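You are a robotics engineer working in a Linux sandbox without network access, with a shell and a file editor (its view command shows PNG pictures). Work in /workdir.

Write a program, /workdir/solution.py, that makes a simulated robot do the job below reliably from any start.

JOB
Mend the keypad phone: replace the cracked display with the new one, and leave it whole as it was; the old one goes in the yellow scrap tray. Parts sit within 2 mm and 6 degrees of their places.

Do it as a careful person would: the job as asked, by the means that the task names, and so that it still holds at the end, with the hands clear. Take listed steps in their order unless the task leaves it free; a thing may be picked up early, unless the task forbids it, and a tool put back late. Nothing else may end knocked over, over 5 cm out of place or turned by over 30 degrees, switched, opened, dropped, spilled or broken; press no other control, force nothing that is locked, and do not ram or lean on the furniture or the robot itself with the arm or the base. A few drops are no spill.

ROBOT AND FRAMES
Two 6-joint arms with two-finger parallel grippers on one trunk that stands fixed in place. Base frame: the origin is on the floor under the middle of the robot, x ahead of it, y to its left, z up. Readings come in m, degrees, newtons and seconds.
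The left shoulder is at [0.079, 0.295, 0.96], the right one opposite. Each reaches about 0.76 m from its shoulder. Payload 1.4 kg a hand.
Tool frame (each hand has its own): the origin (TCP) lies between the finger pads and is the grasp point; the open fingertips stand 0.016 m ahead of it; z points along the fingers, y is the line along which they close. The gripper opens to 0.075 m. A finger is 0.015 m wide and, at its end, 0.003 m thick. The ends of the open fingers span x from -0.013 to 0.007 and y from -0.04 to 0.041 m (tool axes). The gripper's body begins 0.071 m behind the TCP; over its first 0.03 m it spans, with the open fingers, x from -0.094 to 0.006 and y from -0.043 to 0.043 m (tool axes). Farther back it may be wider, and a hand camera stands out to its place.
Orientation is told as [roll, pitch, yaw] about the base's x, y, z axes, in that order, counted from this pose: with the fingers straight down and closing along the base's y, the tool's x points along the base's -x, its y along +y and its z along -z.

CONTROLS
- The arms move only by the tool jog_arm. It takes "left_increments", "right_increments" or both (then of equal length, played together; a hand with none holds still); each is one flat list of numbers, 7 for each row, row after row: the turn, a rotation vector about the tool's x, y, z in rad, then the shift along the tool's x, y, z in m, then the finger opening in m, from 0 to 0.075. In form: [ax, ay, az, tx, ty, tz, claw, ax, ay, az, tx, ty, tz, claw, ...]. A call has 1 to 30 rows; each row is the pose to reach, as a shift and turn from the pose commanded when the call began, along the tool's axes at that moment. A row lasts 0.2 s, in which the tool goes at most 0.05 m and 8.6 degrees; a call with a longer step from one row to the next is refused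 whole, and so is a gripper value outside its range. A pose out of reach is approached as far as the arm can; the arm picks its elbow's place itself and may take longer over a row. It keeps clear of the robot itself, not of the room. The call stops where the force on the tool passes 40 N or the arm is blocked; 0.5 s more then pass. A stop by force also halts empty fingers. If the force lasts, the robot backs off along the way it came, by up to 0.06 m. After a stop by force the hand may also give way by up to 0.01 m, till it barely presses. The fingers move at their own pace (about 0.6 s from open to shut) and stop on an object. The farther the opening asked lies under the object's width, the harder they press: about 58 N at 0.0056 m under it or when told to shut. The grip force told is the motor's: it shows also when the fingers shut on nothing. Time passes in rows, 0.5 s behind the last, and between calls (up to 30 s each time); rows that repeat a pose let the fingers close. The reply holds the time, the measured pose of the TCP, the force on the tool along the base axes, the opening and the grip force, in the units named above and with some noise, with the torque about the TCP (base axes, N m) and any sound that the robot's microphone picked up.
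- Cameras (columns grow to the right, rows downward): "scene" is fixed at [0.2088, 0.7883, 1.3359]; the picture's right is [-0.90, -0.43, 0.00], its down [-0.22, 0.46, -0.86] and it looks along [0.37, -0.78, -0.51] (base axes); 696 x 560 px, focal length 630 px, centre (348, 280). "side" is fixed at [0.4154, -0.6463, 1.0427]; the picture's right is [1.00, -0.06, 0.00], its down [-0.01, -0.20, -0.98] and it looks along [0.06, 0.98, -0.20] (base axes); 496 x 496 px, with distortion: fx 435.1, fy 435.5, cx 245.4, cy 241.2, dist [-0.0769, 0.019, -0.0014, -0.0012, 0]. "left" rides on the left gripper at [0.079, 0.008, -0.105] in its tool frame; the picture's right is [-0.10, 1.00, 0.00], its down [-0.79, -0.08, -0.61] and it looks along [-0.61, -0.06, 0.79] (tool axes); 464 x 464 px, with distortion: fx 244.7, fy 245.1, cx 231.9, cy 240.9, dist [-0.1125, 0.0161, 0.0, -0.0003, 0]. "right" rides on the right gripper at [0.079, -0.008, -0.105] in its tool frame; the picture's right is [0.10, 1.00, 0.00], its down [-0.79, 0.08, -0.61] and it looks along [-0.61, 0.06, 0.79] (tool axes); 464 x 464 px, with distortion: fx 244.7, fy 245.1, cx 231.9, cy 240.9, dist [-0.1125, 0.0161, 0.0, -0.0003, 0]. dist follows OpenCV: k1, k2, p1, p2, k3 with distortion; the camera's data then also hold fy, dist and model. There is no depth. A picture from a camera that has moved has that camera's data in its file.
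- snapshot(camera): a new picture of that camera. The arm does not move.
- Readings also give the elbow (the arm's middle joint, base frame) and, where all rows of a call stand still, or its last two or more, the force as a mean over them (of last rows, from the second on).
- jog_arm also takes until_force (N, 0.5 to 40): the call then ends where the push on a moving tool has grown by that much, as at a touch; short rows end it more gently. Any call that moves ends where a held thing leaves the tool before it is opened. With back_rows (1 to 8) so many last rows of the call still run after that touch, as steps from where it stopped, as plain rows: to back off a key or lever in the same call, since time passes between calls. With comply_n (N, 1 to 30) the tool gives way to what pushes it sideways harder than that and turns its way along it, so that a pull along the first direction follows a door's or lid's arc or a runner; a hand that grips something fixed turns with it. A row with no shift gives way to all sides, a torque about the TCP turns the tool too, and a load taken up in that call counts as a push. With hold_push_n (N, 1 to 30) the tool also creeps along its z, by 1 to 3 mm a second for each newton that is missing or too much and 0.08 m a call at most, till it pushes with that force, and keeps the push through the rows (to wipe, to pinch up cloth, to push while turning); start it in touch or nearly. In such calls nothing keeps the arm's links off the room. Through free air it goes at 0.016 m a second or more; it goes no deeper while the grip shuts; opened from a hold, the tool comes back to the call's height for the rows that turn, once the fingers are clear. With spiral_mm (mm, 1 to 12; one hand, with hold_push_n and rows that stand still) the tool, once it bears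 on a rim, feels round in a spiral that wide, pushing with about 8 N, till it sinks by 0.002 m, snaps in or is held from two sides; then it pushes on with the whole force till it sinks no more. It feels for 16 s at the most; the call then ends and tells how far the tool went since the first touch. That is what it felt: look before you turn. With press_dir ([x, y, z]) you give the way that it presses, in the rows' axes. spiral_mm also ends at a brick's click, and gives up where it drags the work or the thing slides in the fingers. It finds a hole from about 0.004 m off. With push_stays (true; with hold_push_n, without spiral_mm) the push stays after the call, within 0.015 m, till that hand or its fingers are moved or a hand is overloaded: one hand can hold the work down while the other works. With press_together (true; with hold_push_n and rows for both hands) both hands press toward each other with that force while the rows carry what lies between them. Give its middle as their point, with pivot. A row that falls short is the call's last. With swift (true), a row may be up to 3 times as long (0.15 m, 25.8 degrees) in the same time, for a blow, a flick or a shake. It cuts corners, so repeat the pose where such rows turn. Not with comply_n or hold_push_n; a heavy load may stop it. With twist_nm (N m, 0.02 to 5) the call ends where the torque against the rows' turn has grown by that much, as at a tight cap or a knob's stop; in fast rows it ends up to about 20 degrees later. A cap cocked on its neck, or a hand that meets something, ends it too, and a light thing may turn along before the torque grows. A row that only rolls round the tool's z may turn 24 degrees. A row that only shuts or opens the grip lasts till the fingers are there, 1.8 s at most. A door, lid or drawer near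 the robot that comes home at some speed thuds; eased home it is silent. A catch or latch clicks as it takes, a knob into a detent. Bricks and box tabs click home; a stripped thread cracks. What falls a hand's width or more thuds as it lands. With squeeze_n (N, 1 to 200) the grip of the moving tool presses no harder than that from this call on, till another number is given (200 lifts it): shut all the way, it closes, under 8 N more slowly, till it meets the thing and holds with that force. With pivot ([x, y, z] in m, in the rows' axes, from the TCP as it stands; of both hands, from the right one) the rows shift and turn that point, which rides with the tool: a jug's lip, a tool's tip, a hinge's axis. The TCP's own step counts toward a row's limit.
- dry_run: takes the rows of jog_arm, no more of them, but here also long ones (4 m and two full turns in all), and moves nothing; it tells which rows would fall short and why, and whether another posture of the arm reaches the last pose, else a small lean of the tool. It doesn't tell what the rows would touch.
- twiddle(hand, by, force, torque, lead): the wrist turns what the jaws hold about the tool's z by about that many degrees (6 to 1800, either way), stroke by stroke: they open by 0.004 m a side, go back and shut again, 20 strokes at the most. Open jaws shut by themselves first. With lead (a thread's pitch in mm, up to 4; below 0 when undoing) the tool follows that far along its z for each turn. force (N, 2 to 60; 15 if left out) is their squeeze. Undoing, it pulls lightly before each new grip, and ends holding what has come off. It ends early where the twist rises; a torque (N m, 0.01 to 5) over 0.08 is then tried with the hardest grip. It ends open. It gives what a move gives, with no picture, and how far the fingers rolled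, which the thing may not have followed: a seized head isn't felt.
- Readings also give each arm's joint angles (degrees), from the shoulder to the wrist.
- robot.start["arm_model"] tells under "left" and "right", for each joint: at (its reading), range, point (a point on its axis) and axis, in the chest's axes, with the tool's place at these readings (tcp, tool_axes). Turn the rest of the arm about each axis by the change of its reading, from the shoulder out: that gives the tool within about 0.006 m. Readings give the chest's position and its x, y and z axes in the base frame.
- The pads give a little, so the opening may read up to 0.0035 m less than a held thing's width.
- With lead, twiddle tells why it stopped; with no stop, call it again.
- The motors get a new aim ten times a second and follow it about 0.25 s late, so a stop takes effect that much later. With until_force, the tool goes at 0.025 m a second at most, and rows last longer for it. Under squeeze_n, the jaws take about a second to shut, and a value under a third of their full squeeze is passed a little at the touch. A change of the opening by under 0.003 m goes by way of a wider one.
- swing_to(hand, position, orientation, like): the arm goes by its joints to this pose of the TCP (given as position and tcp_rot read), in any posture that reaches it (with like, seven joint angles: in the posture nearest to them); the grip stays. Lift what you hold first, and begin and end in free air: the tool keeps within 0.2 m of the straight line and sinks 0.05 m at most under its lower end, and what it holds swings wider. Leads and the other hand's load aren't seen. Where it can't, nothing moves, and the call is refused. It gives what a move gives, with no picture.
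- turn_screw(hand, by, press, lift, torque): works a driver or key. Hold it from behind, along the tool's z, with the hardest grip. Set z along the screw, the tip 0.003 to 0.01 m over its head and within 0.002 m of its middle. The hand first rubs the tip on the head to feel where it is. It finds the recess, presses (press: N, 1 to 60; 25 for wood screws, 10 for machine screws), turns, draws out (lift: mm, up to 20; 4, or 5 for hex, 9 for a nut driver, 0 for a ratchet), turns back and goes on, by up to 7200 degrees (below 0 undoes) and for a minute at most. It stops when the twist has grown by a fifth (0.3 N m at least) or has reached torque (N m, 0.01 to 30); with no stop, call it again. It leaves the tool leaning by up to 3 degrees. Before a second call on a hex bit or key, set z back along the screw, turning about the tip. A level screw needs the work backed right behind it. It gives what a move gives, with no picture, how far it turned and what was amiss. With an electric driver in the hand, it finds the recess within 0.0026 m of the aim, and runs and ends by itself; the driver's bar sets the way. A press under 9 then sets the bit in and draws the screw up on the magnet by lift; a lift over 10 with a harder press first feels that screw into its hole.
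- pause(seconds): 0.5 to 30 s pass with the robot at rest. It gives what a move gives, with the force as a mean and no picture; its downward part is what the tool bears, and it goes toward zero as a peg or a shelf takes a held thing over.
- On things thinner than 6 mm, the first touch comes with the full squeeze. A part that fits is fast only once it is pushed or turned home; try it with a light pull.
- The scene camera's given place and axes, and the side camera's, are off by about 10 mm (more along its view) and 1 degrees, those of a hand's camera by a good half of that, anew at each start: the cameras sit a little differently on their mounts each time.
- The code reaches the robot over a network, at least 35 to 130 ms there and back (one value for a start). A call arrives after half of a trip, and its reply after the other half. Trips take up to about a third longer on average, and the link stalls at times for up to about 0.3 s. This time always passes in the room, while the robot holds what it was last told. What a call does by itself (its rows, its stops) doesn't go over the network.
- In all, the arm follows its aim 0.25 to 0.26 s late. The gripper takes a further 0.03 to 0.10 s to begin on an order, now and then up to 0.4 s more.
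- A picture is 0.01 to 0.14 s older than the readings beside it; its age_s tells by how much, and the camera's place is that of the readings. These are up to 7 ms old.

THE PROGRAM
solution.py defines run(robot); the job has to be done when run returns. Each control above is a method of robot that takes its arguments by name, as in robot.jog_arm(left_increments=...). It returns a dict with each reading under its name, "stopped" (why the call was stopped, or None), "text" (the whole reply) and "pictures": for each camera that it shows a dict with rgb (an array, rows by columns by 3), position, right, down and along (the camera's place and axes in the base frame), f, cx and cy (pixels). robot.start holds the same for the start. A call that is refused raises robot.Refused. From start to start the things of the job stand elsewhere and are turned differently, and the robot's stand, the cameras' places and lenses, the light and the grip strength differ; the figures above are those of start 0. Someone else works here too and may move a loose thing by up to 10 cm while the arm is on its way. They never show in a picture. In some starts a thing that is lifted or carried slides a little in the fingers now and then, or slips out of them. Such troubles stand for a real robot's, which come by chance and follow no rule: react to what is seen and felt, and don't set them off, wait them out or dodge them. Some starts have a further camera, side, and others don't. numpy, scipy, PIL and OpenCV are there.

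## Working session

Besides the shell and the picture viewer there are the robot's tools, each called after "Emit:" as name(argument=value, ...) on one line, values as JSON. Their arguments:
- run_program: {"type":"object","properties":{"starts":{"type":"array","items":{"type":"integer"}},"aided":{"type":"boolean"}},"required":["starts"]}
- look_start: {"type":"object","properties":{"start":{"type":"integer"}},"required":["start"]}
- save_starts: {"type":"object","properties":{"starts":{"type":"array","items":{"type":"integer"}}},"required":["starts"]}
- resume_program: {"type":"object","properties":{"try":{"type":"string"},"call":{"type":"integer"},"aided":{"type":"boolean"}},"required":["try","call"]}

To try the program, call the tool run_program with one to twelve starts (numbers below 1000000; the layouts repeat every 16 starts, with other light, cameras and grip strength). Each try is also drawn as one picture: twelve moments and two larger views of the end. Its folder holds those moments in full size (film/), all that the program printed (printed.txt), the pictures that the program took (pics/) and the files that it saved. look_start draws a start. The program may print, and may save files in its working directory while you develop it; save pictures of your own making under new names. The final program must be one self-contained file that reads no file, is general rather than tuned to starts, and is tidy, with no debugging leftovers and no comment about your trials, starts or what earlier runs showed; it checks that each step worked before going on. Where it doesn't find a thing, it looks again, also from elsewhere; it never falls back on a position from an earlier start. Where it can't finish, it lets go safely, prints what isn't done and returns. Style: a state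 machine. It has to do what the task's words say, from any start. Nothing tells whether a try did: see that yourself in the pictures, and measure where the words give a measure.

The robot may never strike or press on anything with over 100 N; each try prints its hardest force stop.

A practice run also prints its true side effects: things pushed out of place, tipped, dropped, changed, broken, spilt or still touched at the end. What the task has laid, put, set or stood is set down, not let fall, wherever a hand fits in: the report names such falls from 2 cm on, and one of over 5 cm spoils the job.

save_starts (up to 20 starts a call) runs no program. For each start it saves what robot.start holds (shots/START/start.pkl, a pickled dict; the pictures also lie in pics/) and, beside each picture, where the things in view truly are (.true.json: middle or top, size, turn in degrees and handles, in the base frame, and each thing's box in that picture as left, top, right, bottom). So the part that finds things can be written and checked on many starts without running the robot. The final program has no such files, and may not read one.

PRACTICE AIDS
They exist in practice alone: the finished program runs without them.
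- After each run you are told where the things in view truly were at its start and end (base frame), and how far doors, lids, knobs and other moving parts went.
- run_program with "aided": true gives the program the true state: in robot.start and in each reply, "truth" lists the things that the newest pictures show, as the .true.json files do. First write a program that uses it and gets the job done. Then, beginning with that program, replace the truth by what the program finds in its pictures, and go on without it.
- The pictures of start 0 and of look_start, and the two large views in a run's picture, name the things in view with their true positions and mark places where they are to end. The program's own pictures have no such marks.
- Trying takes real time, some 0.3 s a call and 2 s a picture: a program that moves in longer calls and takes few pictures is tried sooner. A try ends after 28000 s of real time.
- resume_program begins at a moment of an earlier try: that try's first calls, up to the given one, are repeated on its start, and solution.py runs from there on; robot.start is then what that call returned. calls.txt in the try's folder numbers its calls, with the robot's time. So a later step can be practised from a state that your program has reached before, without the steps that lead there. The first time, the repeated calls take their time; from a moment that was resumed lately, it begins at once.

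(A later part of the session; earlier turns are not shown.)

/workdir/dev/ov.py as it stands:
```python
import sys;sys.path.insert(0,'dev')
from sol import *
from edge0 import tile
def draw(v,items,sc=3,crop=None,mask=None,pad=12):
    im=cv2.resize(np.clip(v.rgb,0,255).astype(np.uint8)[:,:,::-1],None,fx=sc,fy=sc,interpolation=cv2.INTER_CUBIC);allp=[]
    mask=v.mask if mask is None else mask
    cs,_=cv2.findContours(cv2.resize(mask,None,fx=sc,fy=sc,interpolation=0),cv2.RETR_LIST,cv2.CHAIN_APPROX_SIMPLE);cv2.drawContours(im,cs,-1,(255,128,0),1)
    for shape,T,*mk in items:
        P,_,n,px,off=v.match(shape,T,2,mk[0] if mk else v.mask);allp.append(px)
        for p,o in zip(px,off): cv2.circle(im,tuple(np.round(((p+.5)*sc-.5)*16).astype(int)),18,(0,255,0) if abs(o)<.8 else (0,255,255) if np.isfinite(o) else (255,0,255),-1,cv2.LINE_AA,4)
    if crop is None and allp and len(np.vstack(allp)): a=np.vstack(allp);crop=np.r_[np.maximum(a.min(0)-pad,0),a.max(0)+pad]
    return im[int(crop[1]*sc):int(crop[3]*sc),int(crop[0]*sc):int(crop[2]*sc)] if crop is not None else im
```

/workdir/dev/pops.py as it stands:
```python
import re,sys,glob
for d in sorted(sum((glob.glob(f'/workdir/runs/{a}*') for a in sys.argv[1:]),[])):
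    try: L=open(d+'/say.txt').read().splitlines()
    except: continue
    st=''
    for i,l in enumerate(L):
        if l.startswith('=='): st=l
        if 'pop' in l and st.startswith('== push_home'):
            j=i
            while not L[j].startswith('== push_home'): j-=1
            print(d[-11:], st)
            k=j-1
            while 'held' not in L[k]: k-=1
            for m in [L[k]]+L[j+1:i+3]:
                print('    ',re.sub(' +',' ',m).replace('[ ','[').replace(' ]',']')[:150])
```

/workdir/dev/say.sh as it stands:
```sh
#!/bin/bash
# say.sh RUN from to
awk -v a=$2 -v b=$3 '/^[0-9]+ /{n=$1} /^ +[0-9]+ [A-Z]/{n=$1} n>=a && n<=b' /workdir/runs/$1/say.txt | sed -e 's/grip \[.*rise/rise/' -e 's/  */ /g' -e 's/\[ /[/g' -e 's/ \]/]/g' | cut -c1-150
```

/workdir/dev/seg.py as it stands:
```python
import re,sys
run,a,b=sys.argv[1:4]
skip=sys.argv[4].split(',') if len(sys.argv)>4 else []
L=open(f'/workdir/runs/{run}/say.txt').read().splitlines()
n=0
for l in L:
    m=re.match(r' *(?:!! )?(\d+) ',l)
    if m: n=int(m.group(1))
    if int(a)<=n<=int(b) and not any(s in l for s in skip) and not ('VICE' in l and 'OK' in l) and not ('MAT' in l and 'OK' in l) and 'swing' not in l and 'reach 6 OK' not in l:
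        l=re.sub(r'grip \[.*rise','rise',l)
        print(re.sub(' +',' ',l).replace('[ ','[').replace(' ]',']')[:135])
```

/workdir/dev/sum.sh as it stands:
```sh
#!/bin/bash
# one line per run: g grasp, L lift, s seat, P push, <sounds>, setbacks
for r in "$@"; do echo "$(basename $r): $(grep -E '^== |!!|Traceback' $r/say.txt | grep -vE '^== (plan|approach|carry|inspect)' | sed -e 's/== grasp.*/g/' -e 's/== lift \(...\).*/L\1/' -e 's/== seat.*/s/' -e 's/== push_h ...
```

Emit:
run_program(starts=[84,85,86,87,88,89,90,91,92,93,94,95])

```text
start 84: the program ran to its end; ended at 324 s after 200 calls; force stops 0; side effects: none; picture: runs/036_start84/film.png
truly, at the start (base frame, m): rubber keypad middle [0.468, 0.05, 0.78], turned -90.0 degrees; new display middle [0.405, -0.108, 0.756], turned -91.0 degrees; steel display frame middle [0.49, 0.05, 0.777], turned -90.0 degrees; red front cover middle [0.49, 0.05, 0.777], turned -90.0 degrees; cracked display middle [0.516, 0.05, 0.777], turned -90.0 degrees; yellow scrap tray top [0.525, -0.113, 0.744], turned -90.0 degrees; green ribbed mat middle [0.434, 0.28, 0.749], turned -115.0 degrees; green spares mat middle [0.405, -0.108, 0.747], turned -91.0 degrees; yellow scrap tray middle [0.525, -0.113, 0.754], turned -90.0 degrees
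truly, at the end (base frame, m): rubber keypad middle [0.468, 0.05, 0.78], turned -90.0 degrees; new display middle [0.516, 0.05, 0.777], turned -90.0 degrees; steel display frame middle [0.49, 0.05, 0.777], turned -90.0 degrees; red front cover middle [0.49, 0.05, 0.777], turned -90.0 degrees; cracked display middle [0.516, -0.103, 0.746], turned -135.0 degrees; yellow scrap tray top [0.524, -0.111, 0.744], turned -90.0 degrees; green ribbed mat middle [0.434, 0.28, 0.749], turned -115.0 degrees; green spares mat middle [0.405, -0.108, 0.747], turned -91.0 degrees; yellow scrap tray middle [0.524, -0.111, 0.754], turned -90.0 degrees

start 85: the program ran to its end; ended at 357 s after 209 calls; force stops 0; side effects: none; picture: runs/036_start85/film.png
truly, at the start (base frame, m): rubber keypad middle [0.468, 0.1, 0.78], turned -90.0 degrees; new display middle [0.391, -0.06, 0.756], turned -81.0 degrees; steel display frame middle [0.49, 0.1, 0.777], turned -90.0 degrees; red front cover middle [0.49, 0.1, 0.777], turned -90.0 degrees; cracked display middle [0.516, 0.1, 0.777], turned -90.0 degrees; yellow scrap tray top [0.594, -0.132, 0.744], turned -73.0 degrees; green spares mat middle [0.391, -0.06, 0.747], turned -81.0 degrees; green ribbed mat middle [0.548, 0.363, 0.749], turned -104.0 degrees; yellow scrap tray middle [0.594, -0.132, 0.754], turned -73.0 degrees
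truly, at the end (base frame, m): rubber keypad middle [0.468, 0.1, 0.78], turned -90.0 degrees; new display middle [0.516, 0.1, 0.777], turned -90.0 degrees; steel display frame middle [0.49, 0.1, 0.777], turned -90.0 degrees; red front cover middle [0.49, 0.1, 0.777], turned -90.0 degrees; cracked display middle [0.585, -0.136, 0.746], turned -70.0 degrees; yellow scrap tray top [0.592, -0.132, 0.744], turned -72.0 degrees; green ribbed mat middle [0.548, 0.363, 0.749], turned -104.0 degrees; green spares mat middle [0.389, -0.06, 0.747], turned -81.0 degrees; yellow scrap tray middle [0.592, -0.132, 0.754], turned -72.0 degrees

start 86: the program ran to its end; ended at 274 s after 180 calls; force stops 0; side effects: none; picture: runs/036_start86/film.png
truly, at the start (base frame, m): rubber keypad middle [0.418, 0.2, 0.78], turned -90.0 degrees; new display middle [0.379, 0.06, 0.756], turned -56.0 degrees; steel display frame middle [0.44, 0.2, 0.777], turned -90.0 degrees; red front cover middle [0.44, 0.2, 0.777], turned -90.0 degrees; cracked display middle [0.466, 0.2, 0.777], turned -90.0 degrees; yellow scrap tray top [0.522, 0.074, 0.744], turned -92.0 degrees; green ribbed mat middle [0.408, 0.418, 0.749], turned -67.0 degrees; green spares mat middle [0.379, 0.06, 0.747], turned -56.0 degrees; yellow scrap tray middle [0.522, 0.074, 0.754], turned -92.0 degrees
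truly, at the end (base frame, m): rubber keypad middle [0.418, 0.2, 0.78], turned -90.0 degrees; new display middle [0.466, 0.2, 0.777], turned -90.0 degrees; steel display frame middle [0.44, 0.2, 0.777], turned -90.0 degrees; red front cover middle [0.44, 0.2, 0.777], turned -90.0 degrees; cracked display middle [0.513, 0.08, 0.746], turned -117.0 degrees; yellow scrap tray top [0.522, 0.074, 0.744], turned -92.0 degrees; green ribbed mat middle [0.408, 0.418, 0.749], turned -67.0 degrees; green spares mat middle [0.379, 0.06, 0.747], turned -56.0 degrees; yellow scrap tray middle [0.522, 0.074, 0.754], turned -92.0 degrees

start 87: the program ran to its end; ended at 279 s after 185 calls; force stops 0; side effects: none; picture: runs/036_start87/film.png
truly, at the start (base frame, m): rubber keypad middle [0.418, 0.15, 0.78], turned -90.0 degrees; new display middle [0.377, -0.047, 0.756], turned -90.0 degrees; steel display frame middle [0.44, 0.15, 0.777], turned -90.0 degrees; red front cover middle [0.44, 0.15, 0.777], turned -90.0 degrees; cracked display middle [0.466, 0.15, 0.777], turned -90.0 degrees; yellow scrap tray top [0.521, -0.024, 0.744], turned -80.0 degrees; green spares mat middle [0.377, -0.047, 0.747], turned -90.0 degrees; green ribbed mat middle [0.375, 0.364, 0.749], turned -77.0 degrees; yellow scrap tray middle [0.521, -0.024, 0.754], turned -80.0 degrees
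truly, at the end (base frame, m): rubber keypad middle [0.418, 0.15, 0.78], turned -90.0 degrees; new display middle [0.466, 0.15, 0.777], turned -90.0 degrees; steel display frame middle [0.44, 0.15, 0.777], turned -90.0 degrees; red front cover middle [0.44, 0.15, 0.777], turned -90.0 degrees; cracked display middle [0.512, -0.019, 0.746], turned -124.0 degrees; yellow scrap tray top [0.52, -0.022, 0.744], turned -80.0 degrees; green ribbed mat middle [0.375, 0.364, 0.749], turned -77.0 degrees; green spares mat middle [0.377, -0.047, 0.747], turned -90.0 degrees; yellow scrap tray middle [0.52, -0.022, 0.754], turned -80.0 degrees

start 88: the program ran to its end; ended at 292 s after 182 calls; force stops 0; side effects: none; picture: runs/036_start88/film.png
truly, at the start (base frame, m): rubber keypad middle [0.368, 0.2, 0.78], turned -90.0 degrees; new display middle [0.319, 0.058, 0.756], turned -64.0 degrees; steel display frame middle [0.39, 0.2, 0.777], turned -90.0 degrees; red front cover middle [0.39, 0.2, 0.777], turned -90.0 degrees; cracked display middle [0.416, 0.2, 0.777], turned -90.0 degrees; yellow scrap tray top [0.497, -0.021, 0.744], turned -97.0 degrees; green spares mat middle [0.319, 0.058, 0.747], turned -64.0 degrees; yellow scrap tray middle [0.497, -0.021, 0.754], turned -97.0 degrees; green ribbed mat middle [0.453, 0.46, 0.749], turned -104.0 degrees; keypad phone leaflet middle [0.695, 0.285, 0.873], turned -92.0 degrees
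truly, at the end (base frame, m): rubber keypad middle [0.368, 0.2, 0.78], turned -90.0 degrees; new display middle [0.416, 0.2, 0.777], turned -90.0 degrees; steel display frame middle [0.39, 0.2, 0.777], turned -90.0 degrees; red front cover middle [0.39, 0.2, 0.777], turned -90.0 degrees; cracked display middle [0.487, -0.013, 0.746], turned -128.0 degrees; yellow scrap tray top [0.497, -0.021, 0.744], turned -97.0 degrees; green ribbed mat middle [0.453, 0.46, 0.749], turned -104.0 degrees; green spares mat middle [0.319, 0.058, 0.747], turned -64.0 degrees; yellow scrap tray middle [0.497, -0.021, 0.754], turned -97.0 degrees; keypad phone leaflet middle [0.695, 0.285, 0.873], turned -92.0 degrees

start 89: the program ran to its end; ended at 326 s after 198 calls; force stops 0; side effects: none; picture: runs/036_start89/film.png
truly, at the start (base frame, m): rubber keypad middle [0.468, 0.15, 0.78], turned -90.0 degrees; new display middle [0.36, 0.006, 0.756], turned -118.0 degrees; red front cover middle [0.49, 0.15, 0.777], turned -90.0 degrees; cracked display middle [0.516, 0.15, 0.777], turned -90.0 degrees; yellow scrap tray top [0.574, -0.079, 0.744], turned -105.0 degrees; green ribbed mat middle [0.429, 0.339, 0.749], turned -75.0 degrees; green spares mat middle [0.36, 0.006, 0.747], turned -118.0 degrees; yellow scrap tray middle [0.574, -0.079, 0.754], turned -105.0 degrees; keypad phone leaflet middle [0.735, 0.256, 0.873], turned -91.0 degrees
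truly, at the end (base frame, m): rubber keypad middle [0.468, 0.15, 0.78], turned -90.0 degrees; new display middle [0.516, 0.15, 0.777], turned -90.0 degrees; steel display frame middle [0.49, 0.15, 0.777], turned -90.0 degrees; red front cover middle [0.49, 0.15, 0.777], turned -90.0 degrees; cracked display middle [0.564, -0.086, 0.746], turned -66.0 degrees; yellow scrap tray top [0.573, -0.08, 0.744], turned -105.0 degrees; green ribbed mat middle [0.429, 0.339, 0.749], turned -75.0 degrees; green spares mat middle [0.359, 0.006, 0.747], turned -118.0 degrees; yellow scrap tray middle [0.573, -0.08, 0.754], turned -105.0 degrees

start 90: the program ran to its end; ended at 260 s after 170 calls; force stops 0; side effects: none; picture: runs/036_start90/film.png
truly, at the start (base frame, m): rubber keypad middle [0.468, 0.15, 0.78], turned -90.0 degrees; new display middle [0.366, -0.017, 0.756], turned -95.0 degrees; steel display frame middle [0.49, 0.15, 0.777], turned -90.0 degrees; red front cover middle [0.49, 0.15, 0.777], turned -90.0 degrees; cracked display middle [0.516, 0.15, 0.777], turned -90.0 degrees; yellow scrap tray top [0.548, -0.028, 0.744], turned -89.0 degrees; green spares mat middle [0.366, -0.017, 0.747], turned -95.0 degrees; green ribbed mat middle [0.467, 0.365, 0.749], turned -114.0 degrees; yellow scrap tray middle [0.548, -0.028, 0.754], turned -89.0 degrees
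truly, at the end (base frame, m): rubber keypad middle [0.468, 0.15, 0.78], turned -89.0 degrees; new display middle [0.516, 0.15, 0.777], turned -90.0 degrees; steel display frame middle [0.49, 0.15, 0.777], turned -90.0 degrees; red front cover middle [0.49, 0.15, 0.777], turned -90.0 degrees; cracked display middle [0.541, -0.027, 0.746], turned -128.0 degrees; yellow scrap tray top [0.548, -0.028, 0.744], turned -89.0 degrees; green ribbed mat middle [0.467, 0.365, 0.749], turned -114.0 degrees; green spares mat middle [0.366, -0.017, 0.747], turned -95.0 degrees

start 91: the program ran to its end; ended at 274 s after 182 calls; force stops 0; side effects: none; picture: runs/036_start91/film.png
truly, at the start (base frame, m): rubber keypad middle [0.468, 0.15, 0.78], turned -90.0 degrees; new display middle [0.404, -0.021, 0.756], turned -83.0 degrees; steel display frame middle [0.49, 0.15, 0.777], turned -90.0 degrees; red front cover middle [0.49, 0.15, 0.777], turned -90.0 degrees; cracked display middle [0.516, 0.15, 0.777], turned -90.0 degrees; yellow scrap tray top [0.551, -0.005, 0.744], turned -77.0 degrees; green spares mat middle [0.404, -0.021, 0.747], turned -83.0 degrees; green ribbed mat middle [0.475, 0.381, 0.749], turned -115.0 degrees; yellow scrap tray middle [0.551, -0.005, 0.754], turned -77.0 degrees
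truly, at the end (base frame, m): rubber keypad middle [0.468, 0.15, 0.78], turned -90.0 degrees; new display middle [0.516, 0.15, 0.777], turned -90.0 degrees; steel display frame middle [0.49, 0.15, 0.777], turned -90.0 degrees; red front cover middle [0.49, 0.15, 0.777], turned -90.0 degrees; cracked display middle [0.545, -0.002, 0.746], turned -123.0 degrees; yellow scrap tray top [0.55, -0.005, 0.744], turned -77.0 degrees; green ribbed mat middle [0.475, 0.381, 0.749], turned -115.0 degrees; green spares mat middle [0.404, -0.021, 0.747], turned -83.0 degrees

start 92: the program ran to its end; ended at 242 s after 152 calls; force stops 0; side effects: none; picture: runs/036_start92/film.png
truly, at the start (base frame, m): rubber keypad middle [0.418, 0.15, 0.78], turned -90.0 degrees; new display middle [0.302, 0.054, 0.756], turned -106.0 degrees; steel display frame middle [0.44, 0.15, 0.777], turned -90.0 degrees; red front cover middle [0.44, 0.15, 0.777], turned -90.0 degrees; cracked display middle [0.466, 0.15, 0.777], turned -90.0 degrees; yellow scrap tray top [0.497, -0.031, 0.744], turned 106.0 degrees; green spares mat middle [0.302, 0.054, 0.747], turned -106.0 degrees; yellow scrap tray middle [0.497, -0.031, 0.754], turned 106.0 degrees; green ribbed mat middle [0.357, 0.392, 0.749], turned -96.0 degrees
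truly, at the end (base frame, m): rubber keypad middle [0.418, 0.15, 0.78], turned -90.0 degrees; new display middle [0.466, 0.15, 0.777], turned -89.0 degrees; steel display frame middle [0.44, 0.15, 0.777], turned -90.0 degrees; red front cover middle [0.44, 0.15, 0.777], turned -90.0 degrees; cracked display middle [0.49, -0.027, 0.746], turned -129.0 degrees; yellow scrap tray top [0.497, -0.031, 0.744], turned 106.0 degrees; green ribbed mat middle [0.357, 0.392, 0.749], turned -96.0 degrees; green spares mat middle [0.302, 0.054, 0.747], turned -106.0 degrees; yellow scrap tray middle [0.497, -0.031, 0.754], turned 106.0 degrees

start 93: the program ran to its end; ended at 280 s after 179 calls; force stops 0; side effects: none; picture: runs/036_start93/film.png
truly, at the start (base frame, m): rubber keypad middle [0.418, 0.0, 0.78], turned -90.0 degrees; new display middle [0.363, -0.223, 0.756], turned -81.0 degrees; red front cover middle [0.44, 0.0, 0.777], turned -90.0 degrees; cracked display middle [0.466, 0.0, 0.777], turned -90.0 degrees; yellow scrap tray top [0.55, -0.152, 0.744], turned -112.0 degrees; green spares mat middle [0.363, -0.223, 0.747], turned -81.0 degrees; green ribbed mat middle [0.451, 0.238, 0.749], turned -79.0 degrees; yellow scrap tray middle [0.55, -0.152, 0.754], turned -112.0 degrees
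truly, at the end (base frame, m): rubber keypad middle [0.418, 0.0, 0.78], turned -90.0 degrees; new display middle [0.466, 0.0, 0.777], turned -90.0 degrees; steel display frame middle [0.44, 0.0, 0.777], turned -90.0 degrees; red front cover middle [0.44, 0.0, 0.777], turned -90.0 degrees; cracked display middle [0.542, -0.154, 0.746], turned -75.0 degrees; yellow scrap tray top [0.55, -0.152, 0.744], turned -112.0 degrees; green spares mat middle [0.363, -0.223, 0.747], turned -81.0 degrees; green ribbed mat middle [0.451, 0.238, 0.749], turned -79.0 degrees; yellow scrap tray middle [0.55, -0.152, 0.754], turned -112.0 degrees

start 94: the program ran to its end; ended at 294 s after 188 calls; force stops 0; side effects: none; picture: runs/036_start94/film.png
truly, at the start (base frame, m): rubber keypad middle [0.468, 0.2, 0.78], turned -90.0 degrees; new display middle [0.394, 0.029, 0.756], turned -61.0 degrees; steel display frame middle [0.49, 0.2, 0.777], turned -90.0 degrees; red front cover middle [0.49, 0.2, 0.777], turned -90.0 degrees; cracked display middle [0.516, 0.2, 0.777], turned -90.0 degrees; yellow scrap tray top [0.536, 0.033, 0.744], turned -79.0 degrees; green spares mat middle [0.394, 0.029, 0.747], turned -61.0 degrees; yellow scrap tray middle [0.536, 0.033, 0.754], turned -79.0 degrees; green ribbed mat middle [0.468, 0.439, 0.749], turned -70.0 degrees
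truly, at the end (base frame, m): rubber keypad middle [0.468, 0.2, 0.78], turned -90.0 degrees; new display middle [0.516, 0.2, 0.777], turned -90.0 degrees; steel display frame middle [0.49, 0.2, 0.777], turned -90.0 degrees; red front cover middle [0.49, 0.2, 0.777], turned -90.0 degrees; cracked display middle [0.53, 0.036, 0.746], turned -119.0 degrees; yellow scrap tray top [0.536, 0.033, 0.744], turned -79.0 degrees; green ribbed mat middle [0.468, 0.439, 0.749], turned -70.0 degrees; green spares mat middle [0.394, 0.029, 0.747], turned -61.0 degrees

start 95: the program ran to its end; ended at 254 s after 160 calls; force stops 0; side effects: none; picture: runs/036_start95/film.png
truly, at the start (base frame, m): rubber keypad middle [0.368, 0.1, 0.78], turned -90.0 degrees; new display middle [0.27, -0.03, 0.756], turned -61.0 degrees; steel display frame middle [0.39, 0.1, 0.777], turned -90.0 degrees; red front cover middle [0.39, 0.1, 0.777], turned -90.0 degrees; cracked display middle [0.416, 0.1, 0.777], turned -90.0 degrees; yellow scrap tray top [0.447, -0.047, 0.744], turned -107.0 degrees; green spares mat middle [0.27, -0.03, 0.747], turned -61.0 degrees; yellow scrap tray middle [0.447, -0.047, 0.754], turned -107.0 degrees; green ribbed mat middle [0.412, 0.33, 0.749], turned -88.0 degrees; keypad phone leaflet middle [0.649, 0.016, 0.873], turned -85.0 degrees
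truly, at the end (base frame, m): rubber keypad middle [0.368, 0.1, 0.78], turned -90.0 degrees; new display middle [0.416, 0.1, 0.777], turned -90.0 degrees; steel display frame middle [0.39, 0.1, 0.777], turned -90.0 degrees; red front cover middle [0.39, 0.1, 0.777], turned -90.0 degrees; cracked display middle [0.44, -0.039, 0.746], turned -132.0 degrees; yellow scrap tray top [0.447, -0.047, 0.744], turned -107.0 degrees; green ribbed mat middle [0.412, 0.33, 0.749], turned -88.0 degrees; green spares mat middle [0.27, -0.03, 0.747], turned -61.0 degrees; yellow scrap tray middle [0.447, -0.047, 0.754], turned -107.0 degrees
```

```bash
cd /workdir; dev/sum.sh runs/036* 2>&1 | cut -c1-330; cat runs/036*/printed.txt | sort | uniq -c | head
```

```text
036_start84:  g Lcov <pop> d | g Ldis <pop> d | g <pop> Lcra d | g Lnew s P <snap> <pop> g <snap> Lnew <pop> s P <snap> | g Ldis s P <snap> | g Lcov s P <snap> | END 
036_start85:  g Lcov <pop> d | g Ldis <pop> d | g Lcra <pop> d g Lcra d | g g Lnew s P <snap> | g Ldis s P <snap> | g Lcov s P <snap> | END 
036_start86:  g Lcov <pop> d | g Ldis <pop> d | g Lcra <pop> d {the scrap tray is not where it was.} d | g Lnew s P <snap> | g Ldis s P {the display frame catches on its way down.} s P <snap> | g Lcov s P <snap> | END 
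036_start87:  g Lcov <pop> d | g Ldis <pop> d | g Lcra <pop> d | g Lnew s P <snap> | g Ldis s P g Ldis s P <snap> | g Lcov s P <snap> | END 
036_start88:  g Lcov <pop> d | g Ldis <pop> d | g <pop> Lcra d | g Lnew s P <snap> | g Ldis s P <snap> | g Lcov s P <pop> <snap> g Lcov s P <snap> | END 
036_start89:  g Lcov <pop> d | g Ldis <pop> d | g Lcra <pop> d g g Lcra d | g Lnew s P <snap> | g Ldis s P <snap> | g Lcov s P <snap> | END 
036_start90:  g Lcov <pop> d | g Ldis <pop> d | g Lcra <pop> d | g Lnew s P <snap>    !! 108 jog_arm ["left hand out of reach, approached as far as the arm can: row 1 (row 1: the arm can't take that pose from this posture; short by 0.0 m and 3.0 degrees)"] None | g Ldis s P <snap> | g Lcov s P <snap> | END 
036_start91:  g Lcov <pop> d | g Ldis <pop> d | g Lcra <pop> d | g Lnew s P <snap> | g Ldis s P <snap> | g g Lcov s P <snap> | END 
036_start92:  g Lcov <pop> d | g Ldis <pop> d | g Lcra <pop> d | g Lnew s P <snap> | g Ldis s P <snap> | g Lcov s P <snap> | END 
036_start93:  g Lcov <pop> d | g Ldis <pop> d | g Lcra <pop> d | g Lnew s P <snap> | g Ldis s P <snap> | g Lcov s P <snap> | END 
036_start94:  g Lcov <pop> d | g Ldis <pop> d | g Lcra <pop> d | g Lnew s P <snap> | g Ldis s P {the display frame catches on its way down.} s P <snap> | g Lcov s P {the cover catches on its way down.} s P <snap> | END 
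036_start95:  g Lcov <pop> d | g Ldis <pop> d | g <pop> Lcra d | g Lnew s P <snap> | g Ldis s P <snap> | g Lcov s P <snap> | END 
```

```bash
cd /workdir && python3 dev/pops.py 036; dev/say.sh 036_start90 104 110 | cut -c1-200; dev/say.sh 036_start86 74 84 | grep -v swing | cut -c1-150; python3 dev/seg.py 036_start88 140 182 travel,relax,grasp,reach
```

```text
036_start84 == push_home new display
      held [0.9 -0.1 3.6 1. -16. -0.2]
      seat error [0.1 -0.6 4.5 -0. 0.1 0.1]
      !! 116 jog_arm ['heard: snap'] None
     116 l push_home.press t 201.8 [516.6 34.8 38.1 1.2 -15.5 2.3] lag [17.5 -10.4 21.2] F [-1.1, 1.6, 4.2] w 32.9 el 64
     117 l back_off.grip t 203.0 [515.9 36. 37. 1.3 -15.4 2.3] lag [16.8 -9.2 20.] F [-0.8, 0.7, 3.9] w 39.0 el 64
     118 swing [510.8 36.7 800.] [-4. -19.5 3.9] -> [511.2 37.2 802.] [-3.9, -19.7, 4.0] 203.8
     119 l back_off.grip t 204.9 [515.8 41.7 38.7 2.4 -15.3 2.3] lag [-0. 5.7 1.8] F [1.3, 0.1, 1.5] w 52.7 el 64
      !! 120 jog_arm ['heard: pop'] None
     120 l back_off.move t 206.5 [513.8 43.3 58.3 2.9 -14.8 2.2] err [-2. 1.7 -4.7] lag [-3.4 2.4 -11.5] F [-1.3, 0.8, -1.7] w 52.7 el 61
     == inspect new display
036_start88 == push_home cover
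      held [-0.2 -0.1 4.4 -1.8 0.4 0.3]
      seat error [0.7 0.5 10.7 0.3 -0.1 -0.1]
     147 l push_home.creep t 245.2 [391.8 193. 41.3 -1.7 0.1 0.9] err [0.4 -0.3 3.9] lag [2.9 -0.9 8.6] F [1.4, -0.9, 4.4] w 47.1 el 106
      !! 148 jog_arm ['heard: pop'] None
     148 l push_home.press t 248.0 [391.4 193.1 39.8 -1.6 0.1 0.8] lag [5.6 -3.6 9.5] F [1.2, -0.8, 5.0] w 46.8 el 106
      seat error [-0. -0.1 2.4 0.2 -0.2 -0.3]
104 l seat.move t 161.5 [516.7 142.9 52.6 -0. -3.4 1.4] err [-2.6 1.2 -4.6] lag [-4.3 1.7 -11.] F [-3.2, 1.3, -0.9] w 32.9 el 57
105 l seat.creep t 163.7 [517.6 141.9 40.3 -0.1 -4.2 1.5] err [0.4 0.3 -0.9] lag [-1.3 0.9 -4.3] F [2.8, -1.3, -0.7] w 32.9 el 60
 106 NEW_DISPLAY reach 15 OK 73/73 x1 d [0. 0. 0. 0. 0. -0.] 0.0
 held [-0.2 0.1 2.2 -0.1 -4.6 -0.2]
 106 VICE reach 8 OK 152/152 x1 d [0.4 0. 0.9 -0. -0.1 -0.] 0.1
 seat error [-1. 0.2 1.8 -0. 0.4 0.2]
== push_home new display
 seat error [-1. 0.2 1.8 -0. 0.4 0.2]
 !! 107 jog_arm ['heard: snap'] None
107 l push_home.press t 168.0 [517.2 142.4 35.9 -0.1 -4.2 1.5] lag [10.8 -4. 17.1] F [-2.7, 0.9, 4.2] w 32.9 el 60
 !! 108 jog_arm ["left hand out of reach, approached as far as the arm can: row 1 (row 1: the arm can't take that pose from this posture; short by 0.0
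108 l back_off.grip t 169.4 [518.3 142.1 37.6 -0.2 -4.4 1.6] lag [11.8 -4.4 18.8] F [0.7, 0.4, 0.1] w 38.8 el 60
109 swing [516. 142.3 795.9] [-1.2 -8.6 1.7] -> [515.5 142.5 796.] [-1.1, -8.5, 1.7] 170.2
110 l back_off.grip t 171.4 [517.9 142.3 37.8 -0.1 -4.3 1.6] lag [-0.3 0.2 0.2] F [1.3, 0.2, 0.5] w 53.1 el 60
74 l carry.travel t 116.7 [522.9 76.8 46.5 0.1 -15.8 -26.1] err [0.4 0.2 -1.5] lag [-0.5 1.7 -5.2] F [7.1, -3.4, -0.8] w 32.9 el 56
 75 OLD_DISPLAY reach 15 OK 65/82 x5 d [0.3 -0. -0.2 -0. -1.1 0.1] 0.2
 held [0.9 0.1 1.8 0. 1.2 -0.2]
 75 TRAY reach 35 FAIL 75/102 x22 d [0. -0.1 0.4 -1.1 -0.2 -0.4] 1.2
 75 TRAY reach 120 FAIL 74/102 x10 d [-0. -0.1 0.4 -1.1 -0.4 -0.5] 2.2
 75 TRAY reach 36.19478553604096 FAIL 75/102 x4 d [23.7 -1.2 0.4 1.1 0.3 89.8] 0.5
 77 TRAY reach 36.19478553604096 OK 74/84 x4 d [-1.4 -6.3 -3.4 0.1 0.8 -1.3] 0.2
78 l carry.travel t 121.5 [522.1 68.4 45.4 0.1 -18.2 -27.1] err [-0.1 -0.4 -2.6] lag [-0.9 1.9 -6.4] F [6.7, -3.5, -0.3] w 32.9 el 62
 79 OLD_DISPLAY reach 15 OK 60/82 x6 d [-0. -0. 0.1 -0.2 -0.2 -0.3] 0.3
 held [0.9 0.1 1.7 0.2 1.4 0.]
 79 TRAY reach 35 OK 74/75 x16 d [-12. 4.1 -16.3 -4.5 2.7 -0.1] 1.1
== set_down cracked display
80 l set_down.creep t 127.1 [513.3 77.6 26.6 0.4 -14.5 -26.1] err [-0.3 -0.2 1.8] lag [1.3 -0.8 5.4] F [-2.4, 1.1, 0.8] w 32.9 el 61
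 81 OLD_DISPLAY reach 15 OK 80/82 x1 d [-0.2 0. 0. -0. 1.6 0.2] 0.0
 held [1.1 0.1 1.7 0.2 -0.2 -0.2]
 81 TRAY reach 8 OK 77/79 x1 d [0.1 1.7 -0.7 0.4 0.5 0.2] 0.1
82 l set_down.creep t 130.2 [516. 77.3 15.4 0.2 -16.3 -26.3] err [2.5 -0.7 2.5] lag [3.8 -2.6 8.2] F [-0.9, -0.5, 1.2] w 32.9 el 63
83 l touch_down.press t 131.6 [512.6 78.6 10.1 0.2 -15.7 -26.4] lag [10. -5.2 13.5] F [-1.1, 0.2, 3.6] w 32.9 el 64
84 l touch_down.press t 132.6 [512.6 78.9 9.7 0.2 -15.6 -26.4] lag [13.2 -6. 18.] F [2.2, -1.5, 5.1] w 32.9 el 64
 held [-0.2 -0.1 4.5 -1.2 0.4 0.3]
== seat cover
142 l seat.creep t 238.4 [390.7 190.5 48.1 -1.2 0.4 1.] err [0.2 -1.5 -0.4] lag [2.6 -2.2 4.3] F [-0.4, 0.5, 2.0] w 47.3 el 105
 held [-0.3 -0.1 4.5 -1.5 0.4 0.3]
 seat error [-0.9 -2.8 11.1 0.4 -0.2 0.]
144 l seat.move t 240.0 [388.3 191.3 62.9 -1. 0.6 1.] err [-2.1 1.1 -1.6] lag [-4.2 1.6 -6.4] F [0.3, -0.3, -2.6] w 47.3 el 104
145 l seat.creep t 242.9 [392.2 194. 48.1 -1.4 0.4 1.] err [0.5 -0.3 -0.4] lag [2.9 -0.9 4.3] F [-0.8, -0.4, 1.8] w 47.3 el 105
 held [-0.2 -0.1 4.4 -1.8 0.4 0.3]
 seat error [0.7 0.5 10.7 0.3 -0.1 -0.1]
== push_home cover
 seat error [0.7 0.5 10.7 0.3 -0.1 -0.1]
147 l push_home.creep t 245.2 [391.8 193. 41.3 -1.7 0.1 0.9] err [0.4 -0.3 3.9] lag [2.9 -0.9 8.6] F [1.4, -0.9, 4.4] w 47.1 el 106
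 !! 148 jog_arm ['heard: pop'] None
148 l push_home.press t 248.0 [391.4 193.1 39.8 -1.6 0.1 0.8] lag [5.6 -3.6 9.5] F [1.2, -0.8, 5.0] w 46.8 el 106
 seat error [-0. -0.1 2.4 0.2 -0.2 -0.3]
149 l push_home.press t 250.8 [391.2 192.7 39.1 -1.6 0. 0.8] lag [8.8 -6. 15.6] F [-0.9, 0.7, 6.9] w 46.8 el 106
 seat error [-0.3 -0.5 1.7 0.2 -0.3 -0.3]
150 l push_home.press t 253.6 [391. 192.8 38.5 -1.6 -0.2 0.7] lag [12.3 -7.5 20.9] F [-0.4, 0.3, 10.9] w 46.8 el 107
 seat error [-0.4 -0.4 1.1 0.2 -0.5 -0.3]
 !! 151 jog_arm ['heard: snap'] None
151 l push_home.press t 254.9 [391.4 193.2 39.6 -1.8 -0.2 0.8] lag [6.6 -3.4 12.] F [-0.7, 0.5, 6.1] w 46.8 el 106
 held [-0.2 -0. 4.6 -1.9 -1.9 0.4]
 seat error [-0.3 0.1 2.6 -0. 1.6 -0.1]
153 l back_off.grip t 256.7 [391.5 192.7 41.7 -2.1 -0.3 0.9] lag [6.7 -3.9 13.7] F [0.5, -0.5, 1.1] w 66.0 el 106
155 l back_off.grip t 258.6 [391.5 192.9 41.8 -2. -0.3 0.9] lag [-0. 0.1 0.1] F [1.1, 0.0, -0.6] w 74.7 el 106
156 l back_off.move t 260.2 [390.5 193.8 62.2 -2. 0. 0.9] err [-1. 0.9 -1.6] lag [-3.1 1.5 -6.4] F [0.6, 0.9, -1.8] w 74.7 el 105
== inspect cover
 hand in part [-1.4 0.3 25.3 -1.9 -0.4 0.4] rise -1.1 lean [-0.2 5.1 -0.]
== plan cover
 hold 0 [0.0, np.float64(5.0)] left [0. 0. 4.2 0. 0. 0.] stop None
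== approach cover
 hand in part [-2. 2.5 34.8 0.2 0.4 0.4] rise -0.2 lean [-0.2 5.4 -0.]
 hand in part [-0.8 0.6 16.3 0.1 -0. 0.] rise 0.6 lean [-0.1 5.1 -0.]
 hand in part [0.1 0. 6. 0.3 0. 0.2] rise 0.5 lean [-0.1 4.7 -0.]
 hand in part [-1.2 -0. 4.6 0.5 0.1 0.1] rise 0.7 lean [0.2 4.3 0.]
== lift cover
169 l lift.move t 274.6 [389.1 193.7 62.9 -0.1 0.8 0.6] err [-0.8 1. -1.5] lag [-2.9 1.6 -6.3] F [1.0, -0.6, -1.7] w 47.0 el 104
== carry cover
 held [-0.8 -0.1 4.4 0.2 0.2 0.1]
== seat cover
172 l seat.creep t 278.2 [391.2 192.8 47.8 0.3 0.1 0.7] err [0.6 1. -0.6] lag [3. 0.3 4.1] F [-0.9, -0.1, 1.4] w 47.0 el 105
 held [-0.9 -0. 4.5 -0.1 0.2 0.]
 seat error [0.7 1.1 9.9 0. -0.5 -0.1]
== push_home cover
 seat error [0.7 1.1 9.9 0. -0.5 -0.1]
174 l push_home.creep t 280.6 [390.5 192. 40.3 -0. 0.1 0.7] err [0.1 0.4 2.8] lag [0.9 0.2 6.7] F [-0.4, 1.4, 2.2] w 47.0 el 105
 !! 175 jog_arm ['heard: snap'] None
175 l push_home.press t 283.4 [390. 192.3 37.5 -0.1 0.3 0.7] lag [5.1 -2.8 8.1] F [0.4, -0.1, 4.5] w 47.0 el 105
176 l back_off.grip t 284.6 [390.2 192.4 37.4 -0.2 0.3 0.7] lag [5.3 -2.7 8.] F [0.3, -0.2, 2.2] w 66.2 el 105
178 l back_off.grip t 286.8 [390.2 192.6 38.2 -0.2 0.3 0.8] lag [0. 0.2 0.8] F [-0.9, 0.2, 1.1] w 74.7 el 105
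179 l back_off.move t 288.5 [389.1 193. 61. -0.1 0.6 0.8] err [-1.1 0.4 -2.] lag [-3.2 1. -6.8] F [2.9, -1.0, -1.0] w 74.7 el 104
== inspect cover
 hand in part [-2.6 0.2 27.1 0.2 -0.2 0.1] rise -0.6 lean [-0.2 5.2 -0.]
 seat error [0.5 0.2 0.6 -0.1 1.9 0.1]
== advance cover
== finish 
181 l withdraw.move t 289.4 [388.3 194.2 61.4 0.2 1.9 0.9] err [-0.7 1. -1.6] lag [-2.3 1.4 -6.] F [-1.6, 0.3, -0.5] w 74.7 el 104
```

```bash
cd /workdir && dev/say.sh 036_start86 66 74 | grep -v swing | cut -c1-150; python3 dev/fv.py 036_start86 70:TRAY 72:TRAY 75:TRAY 79:TRAY
```

```text
 66 VICE reach 8 OK 146/146 x1 d [0.3 -0.6 0.2 -0. -0.1 0.] 0.0
 66 OLD_DISPLAY reach 6 OK 78/81 x1 d [-0.4 0.1 0.5 -0. -0. -0.] 0.0
 hand in part [0.8 0.2 2. 0.2 -0.3 -0.1] rise -0.2 lean [-1.4 -1. 0.]
== lift cracked display
 !! 67 jog_arm ['heard: pop'] None
67 l lift.move t 104.8 [465. 199.6 58.7 0.3 0.1 -0.] err [-1.3 0.1 -2.4] lag [-3.1 0.6 -8.1] F [3.5, -1.3, -1.3] w 32.9 el 70
== carry cracked display
68 l carry.travel t 107.0 [525.7 89.1 63.8 -0. -16.3 -24.4] err [-0.7 -0.9 0.8] lag [-1.7 2.9 4.1] F [-6.5, 2.6, -0.6] w 32.9 el 59
 69 OLD_DISPLAY reach 15 OK 61/81 x5 d [-0.2 0.1 0.5 0. -1.6 0.1] 0.3
 held [1. 0.1 1.5 0.2 1.3 -0.2]
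 69 TRAY reach 35 OK 66/79 x22 d [9.8 -3.1 15.5 2.1 3.6 0.3] 2.2
== set_down cracked display
70 l set_down.creep t 112.9 [524.6 76.3 26.8 0.1 -15.2 -25.8] err [2.2 0.5 2.2] lag [1. 0.1 5.6] F [-1.9, 1.2, -0.2] w 32.9 el 56
 71 OLD_DISPLAY reach 15 OK 72/82 x1 d [-0.1 0. -0.1 0.1 1.2 -0.1] 0.1
 held [1.1 0.1 1.6 0. 0.1 -0.1]
 71 TRAY reach 8 FAIL 69/97 x7 d [0.1 1.5 -4.2 -2.5 -1.9 -1.3] 0.9
== Setback: the scrap tray is not where it was.
== recover cracked display
72 l still_holds.grip t 114.6 [524.5 76.3 26.6 0.1 -15.2 -25.8] lag [0.9 0.1 5.4] F [-1.8, 1.1, 0.1] w 32.9 el 56
== carry cracked display
73 l travel.move t 115.8 [521.2 78.7 40.7 0.1 -13.9 -25.9] err [-4. 0.7 -7.3] lag [-4.7 3.1 -14.] F [-0.7, -0.2, -2.1] w 32.9 el 54
74 l carry.travel t 116.7 [522.9 76.8 46.5 0.1 -15.8 -26.1] err [0.4 0.2 -1.5] lag [-0.5 1.7 -5.2] F [7.1, -3.4, -0.8] w 32.9 el 56Traceback (most recent call last):
  File "/workdir/dev/fv.py", line 24, in <module>
    e=es[-1];v=view(run,e);sh=getattr(sol,e['name']);big=sh.radius>40
      ~~^^^^
IndexError: list index out of range
```

```bash
cd /workdir && python3 dev/fv.py 036_start86 69:TRAY 71:TRAY 79:TRAY
```

```text
(no output)
```

View /tmp/a.png

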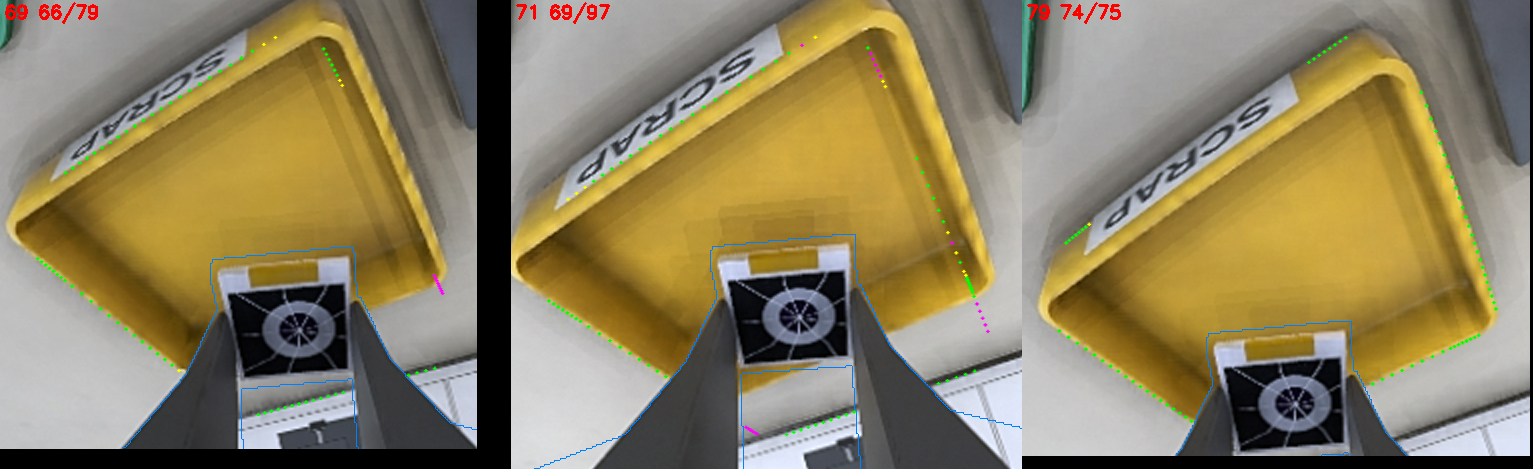

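```bash
cd /workdir && ls shots | tr '\n' ' ' | cut -c1-300; echo; ls shots/0 shots/0/pics | head -30 | tr '\n' ' '; echo; dev/say.sh 036_start86 0 5 | grep -v swing | cut -c1-130; ls dev | tr '\n' ' '
```

```text
0 1 10 11 12 13 14 15 2 3 4 5 6 7 8 9 

shots/0: pics start.pkl  shots/0/pics: 000_left.json 000_left.png 000_left.true.json 000_right.json 000_right.png 000_right.true.json 000_scene.json 000_scene.png 000_scene.true.json 000_side.json 000_side.png 000_side.true.json 
 0 fingers reach 24 OK 86/92 x8 d [-4.1 -0.8 3.3 -0.3 0.3 -0.1] 5.9
 0 fingers reach 24 OK 91/92 x8 d [-5.4 -5.3 2.7 -0. 0.2 -0.] 2.9
== survey cover
3 r withdraw.move t 6.8 [272. -28.7 240.8 -0.1 -0.4 0.2] err [0. 0. 0.] lag [0. 0. -0.] F [0.2, -0.1, 0.9] w 75.0 el 74
4 r withdraw.travel t 10.3 [270.3 -320.3 200.7 -0.3 -0.2 -0.] err [0.3 -0.3 0.7] lag [0.5 0.3 4.3] F [0.3, 1.1, 1.6] w 75.0 el 114
 4 CLOSED_PHONE reach 50.566787519082126 OK 143/177 x4 d [37.2 0.1 -6.9 1.5 0.7 0.4] 0.4
 4 RIBBED_MAT reach 72.40338389882064 OK 222/234 x4 d [2.4 -1.7 2.5 2.4 0.4 23.2] 0.5
 4 SPARES_MAT reach 29.449108645254444 OK 88/88 x4 d [5.9 -11.2 -8.1 -0.4 2.6 -55.9] 0.2
 4 TRAY reach 36.19478553604096 OK 53/54 x4 d [37.7 7.3 -3.5 -0.5 3.5 -90.] 0.4
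== plan cover
 hold 0 [0.0, np.float64(7.2)] left [0. 0. 4.2 0. 0. 0.] stop None
== approach cover
b1.py base0.py base1.py drop.py dropstat.py e1.py e2.py e3.py e4.py e5.py e6.py e7.py e8.py ed.py edge0.py f1.py f2.py fv.py g1.py gd.py gs.py h1.py hs.py id1.py id2.py id3.py id4.py id5.py id6.py id7.py k1.py k2.py kin.py kin_inc.py m1.py m2.py m3.py m4.py m5.py m6.py mk.sh mont.py mv.py mv2.py ov.py plot.py pops.py pv.py q1.py q2.py q3.py q4.py q5.py r1.py r2.py rs.py s1.py sag.py say.sh seg.py sol.py sol_v1.py sol_v2.py sol_v3.py sol_v4.py sol_v5.py sum.sh t1.py t2.py t3.py t4.py trace.py v1.py vis0.py x1.py x2.py 
```

```bash
cd /workdir && for d in runs/02[6-9]_* runs/03[0-6]_*; do [ -f $d/say.txt ] && awk -v d=${d:5} '/== plan/{exit} /TRAY|MAT|PHONE/{printf "%s:%s:%s ", substr($2,1,3),$5,$6} END{print d}' $d/say.txt; done | sed 's/OK://g' | grep -E "FAIL|TRA:" | awk '{n=0; for(i=1;i<=NF;i++) if($i ~ /^TRA:[0-9]/){split(substr($i,5),a,"/"); r=a[1]/a[2]; if(r<0.93) n=1} else if($i ~ /TRA:FAIL/) n=1; if(n) print}' | cut -c1-200
```

```text
CLO:277/314 RIB:122/124 SPA:88/88 TRA:FAIL:31/34 TRA:99/99 026_start0
CLO:234/267 RIB:198/230 SPA:88/88 TRA:FAIL:33/33 TRA:99/99 026_start4
CLO:253/291 RIB:110/117 SPA:88/88 TRA:FAIL:36/38 TRA:95/95 026_start5
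CLO:262/327 RIB:201/236 SPA:88/88 TRA:FAIL:41/47 TRA:99/99 026_start9
CLO:FAIL:127/151 CLO:FAIL:126/163 CLO:226/269 RIB:130/154 SPA:88/88 TRA:FAIL:12/22 TRA:99/99 027_start10
CLO:241/275 RIB:203/233 SPA:88/88 TRA:FAIL:34/34 TRA:99/99 027_start4
CLO:256/294 RIB:117/126 SPA:88/88 TRA:FAIL:41/42 TRA:98/98 027_start5
CLO:283/327 RIB:209/241 SPA:88/88 TRA:FAIL:47/50 TRA:90/90 027_start6
CLO:273/327 RIB:218/242 SPA:88/88 TRA:FAIL:40/40 TRA:99/99 027_start7
CLO:232/273 RIB:152/160 SPA:88/88 TRA:FAIL:9/38 TRA:99/99 027_start8
CLO:226/291 RIB:198/233 SPA:88/88 TRA:FAIL:41/46 TRA:99/99 029_start1
CLO:FAIL:127/151 CLO:FAIL:126/163 CLO:226/269 RIB:130/154 SPA:88/88 TRA:FAIL:12/22 TRA:99/99 029_start10
CLO:278/314 RIB:173/204 SPA:88/88 TRA:FAIL:36/39 TRA:99/99 029_start14
CLO:232/273 RIB:152/160 SPA:88/88 TRA:FAIL:9/38 TRA:99/99 029_start8
CLO:276/313 RIB:208/240 SPA:88/88 TRA:FAIL:26/26 TRA:99/99 030_start17
CLO:250/306 RIB:FAIL:183/213 RIB:155/208 SPA:88/88 TRA:FAIL:38/41 TRA:99/99 030_start27
CLO:209/259 RIB:209/242 SPA:56/56 TRA:89/99 030_start31
CLO:231/275 RIB:213/234 SPA:88/88 TRA:FAIL:38/40 TRA:94/94 031_start38
CLO:196/237 RIB:153/176 SPA:88/88 TRA:FAIL:23/23 TRA:99/99 032_start42
CLO:FAIL:137/157 CLO:208/256 RIB:148/172 SPA:88/88 TRA:FAIL:35/43 TRA:99/99 032_start43
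CLO:181/229 RIB:187/234 SPA:65/65 TRA:FAIL:41/41 TRA:99/99 032_start45
CLO:247/294 RIB:182/207 SPA:88/88 TRA:FAIL:33/37 TRA:75/75 032_start46
CLO:225/291 RIB:212/241 SPA:88/88 TRA:FAIL:40/47 TRA:95/99 033_start49
CLO:192/229 RIB:226/239 SPA:88/88 TRA:FAIL:43/48 TRA:99/99 033_start54
CLO:209/244 RIB:186/207 SPA:88/88 TRA:FAIL:35/36 TRA:99/99 033_start58
CLO:226/261 RIB:172/199 SPA:88/88 TRA:FAIL:42/44 TRA:99/99 033_start59
CLO:246/305 RIB:101/123 SPA:88/88 TRA:FAIL:41/43 TRA:99/99 034_start64
CLO:295/327 RIB:213/244 SPA:88/88 TRA:76/82 034_start67
CLO:256/305 RIB:103/112 SPA:88/88 TRA:FAIL:38/41 TRA:99/99 034_start69
CLO:226/266 RIB:219/241 SPA:88/88 TRA:FAIL:39/39 TRA:89/89 034_start70
CLO:283/327 RIB:187/212 SPA:88/88 TRA:FAIL:46/47 TRA:99/99 035_start72
CLO:FAIL:120/153 CLO:244/306 RIB:168/190 SPA:88/88 TRA:FAIL:45/45 TRA:99/99 035_start74
CLO:295/327 RIB:217/243 SPA:88/88 TRA:FAIL:40/43 TRA:99/99 035_start76
CLO:172/214 RIB:175/207 SPA:63/63 TRA:FAIL:42/46 TRA:82/83 035_start77
CLO:FAIL:133/151 CLO:248/284 RIB:157/183 SPA:88/88 TRA:FAIL:31/47 TRA:99/99 036_start84
CLO:182/201 RIB:102/126 SPA:FAIL:47/65 SPA:88/88 TRA:FAIL:43/46 TRA:99/99 036_start85
CLO:265/317 RIB:199/236 SPA:88/88 TRA:FAIL:41/49 TRA:99/99 036_start89
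CLO:FAIL:122/140 CLO:210/248 RIB:164/177 SPA:88/88 TRA:FAIL:44/48 TRA:92/92 036_start90
CLO:244/281 RIB:165/182 SPA:88/88 TRA:FAIL:33/35 TRA:99/99 036_start91
CLO:170/209 RIB:191/211 SPA:63/63 TRA:FAIL:37/37 TRA:99/99 036_start93
CLO:218/256 RIB:206/223 SPA:88/88 TRA:FAIL:45/47 TRA:99/99 036_start94
```

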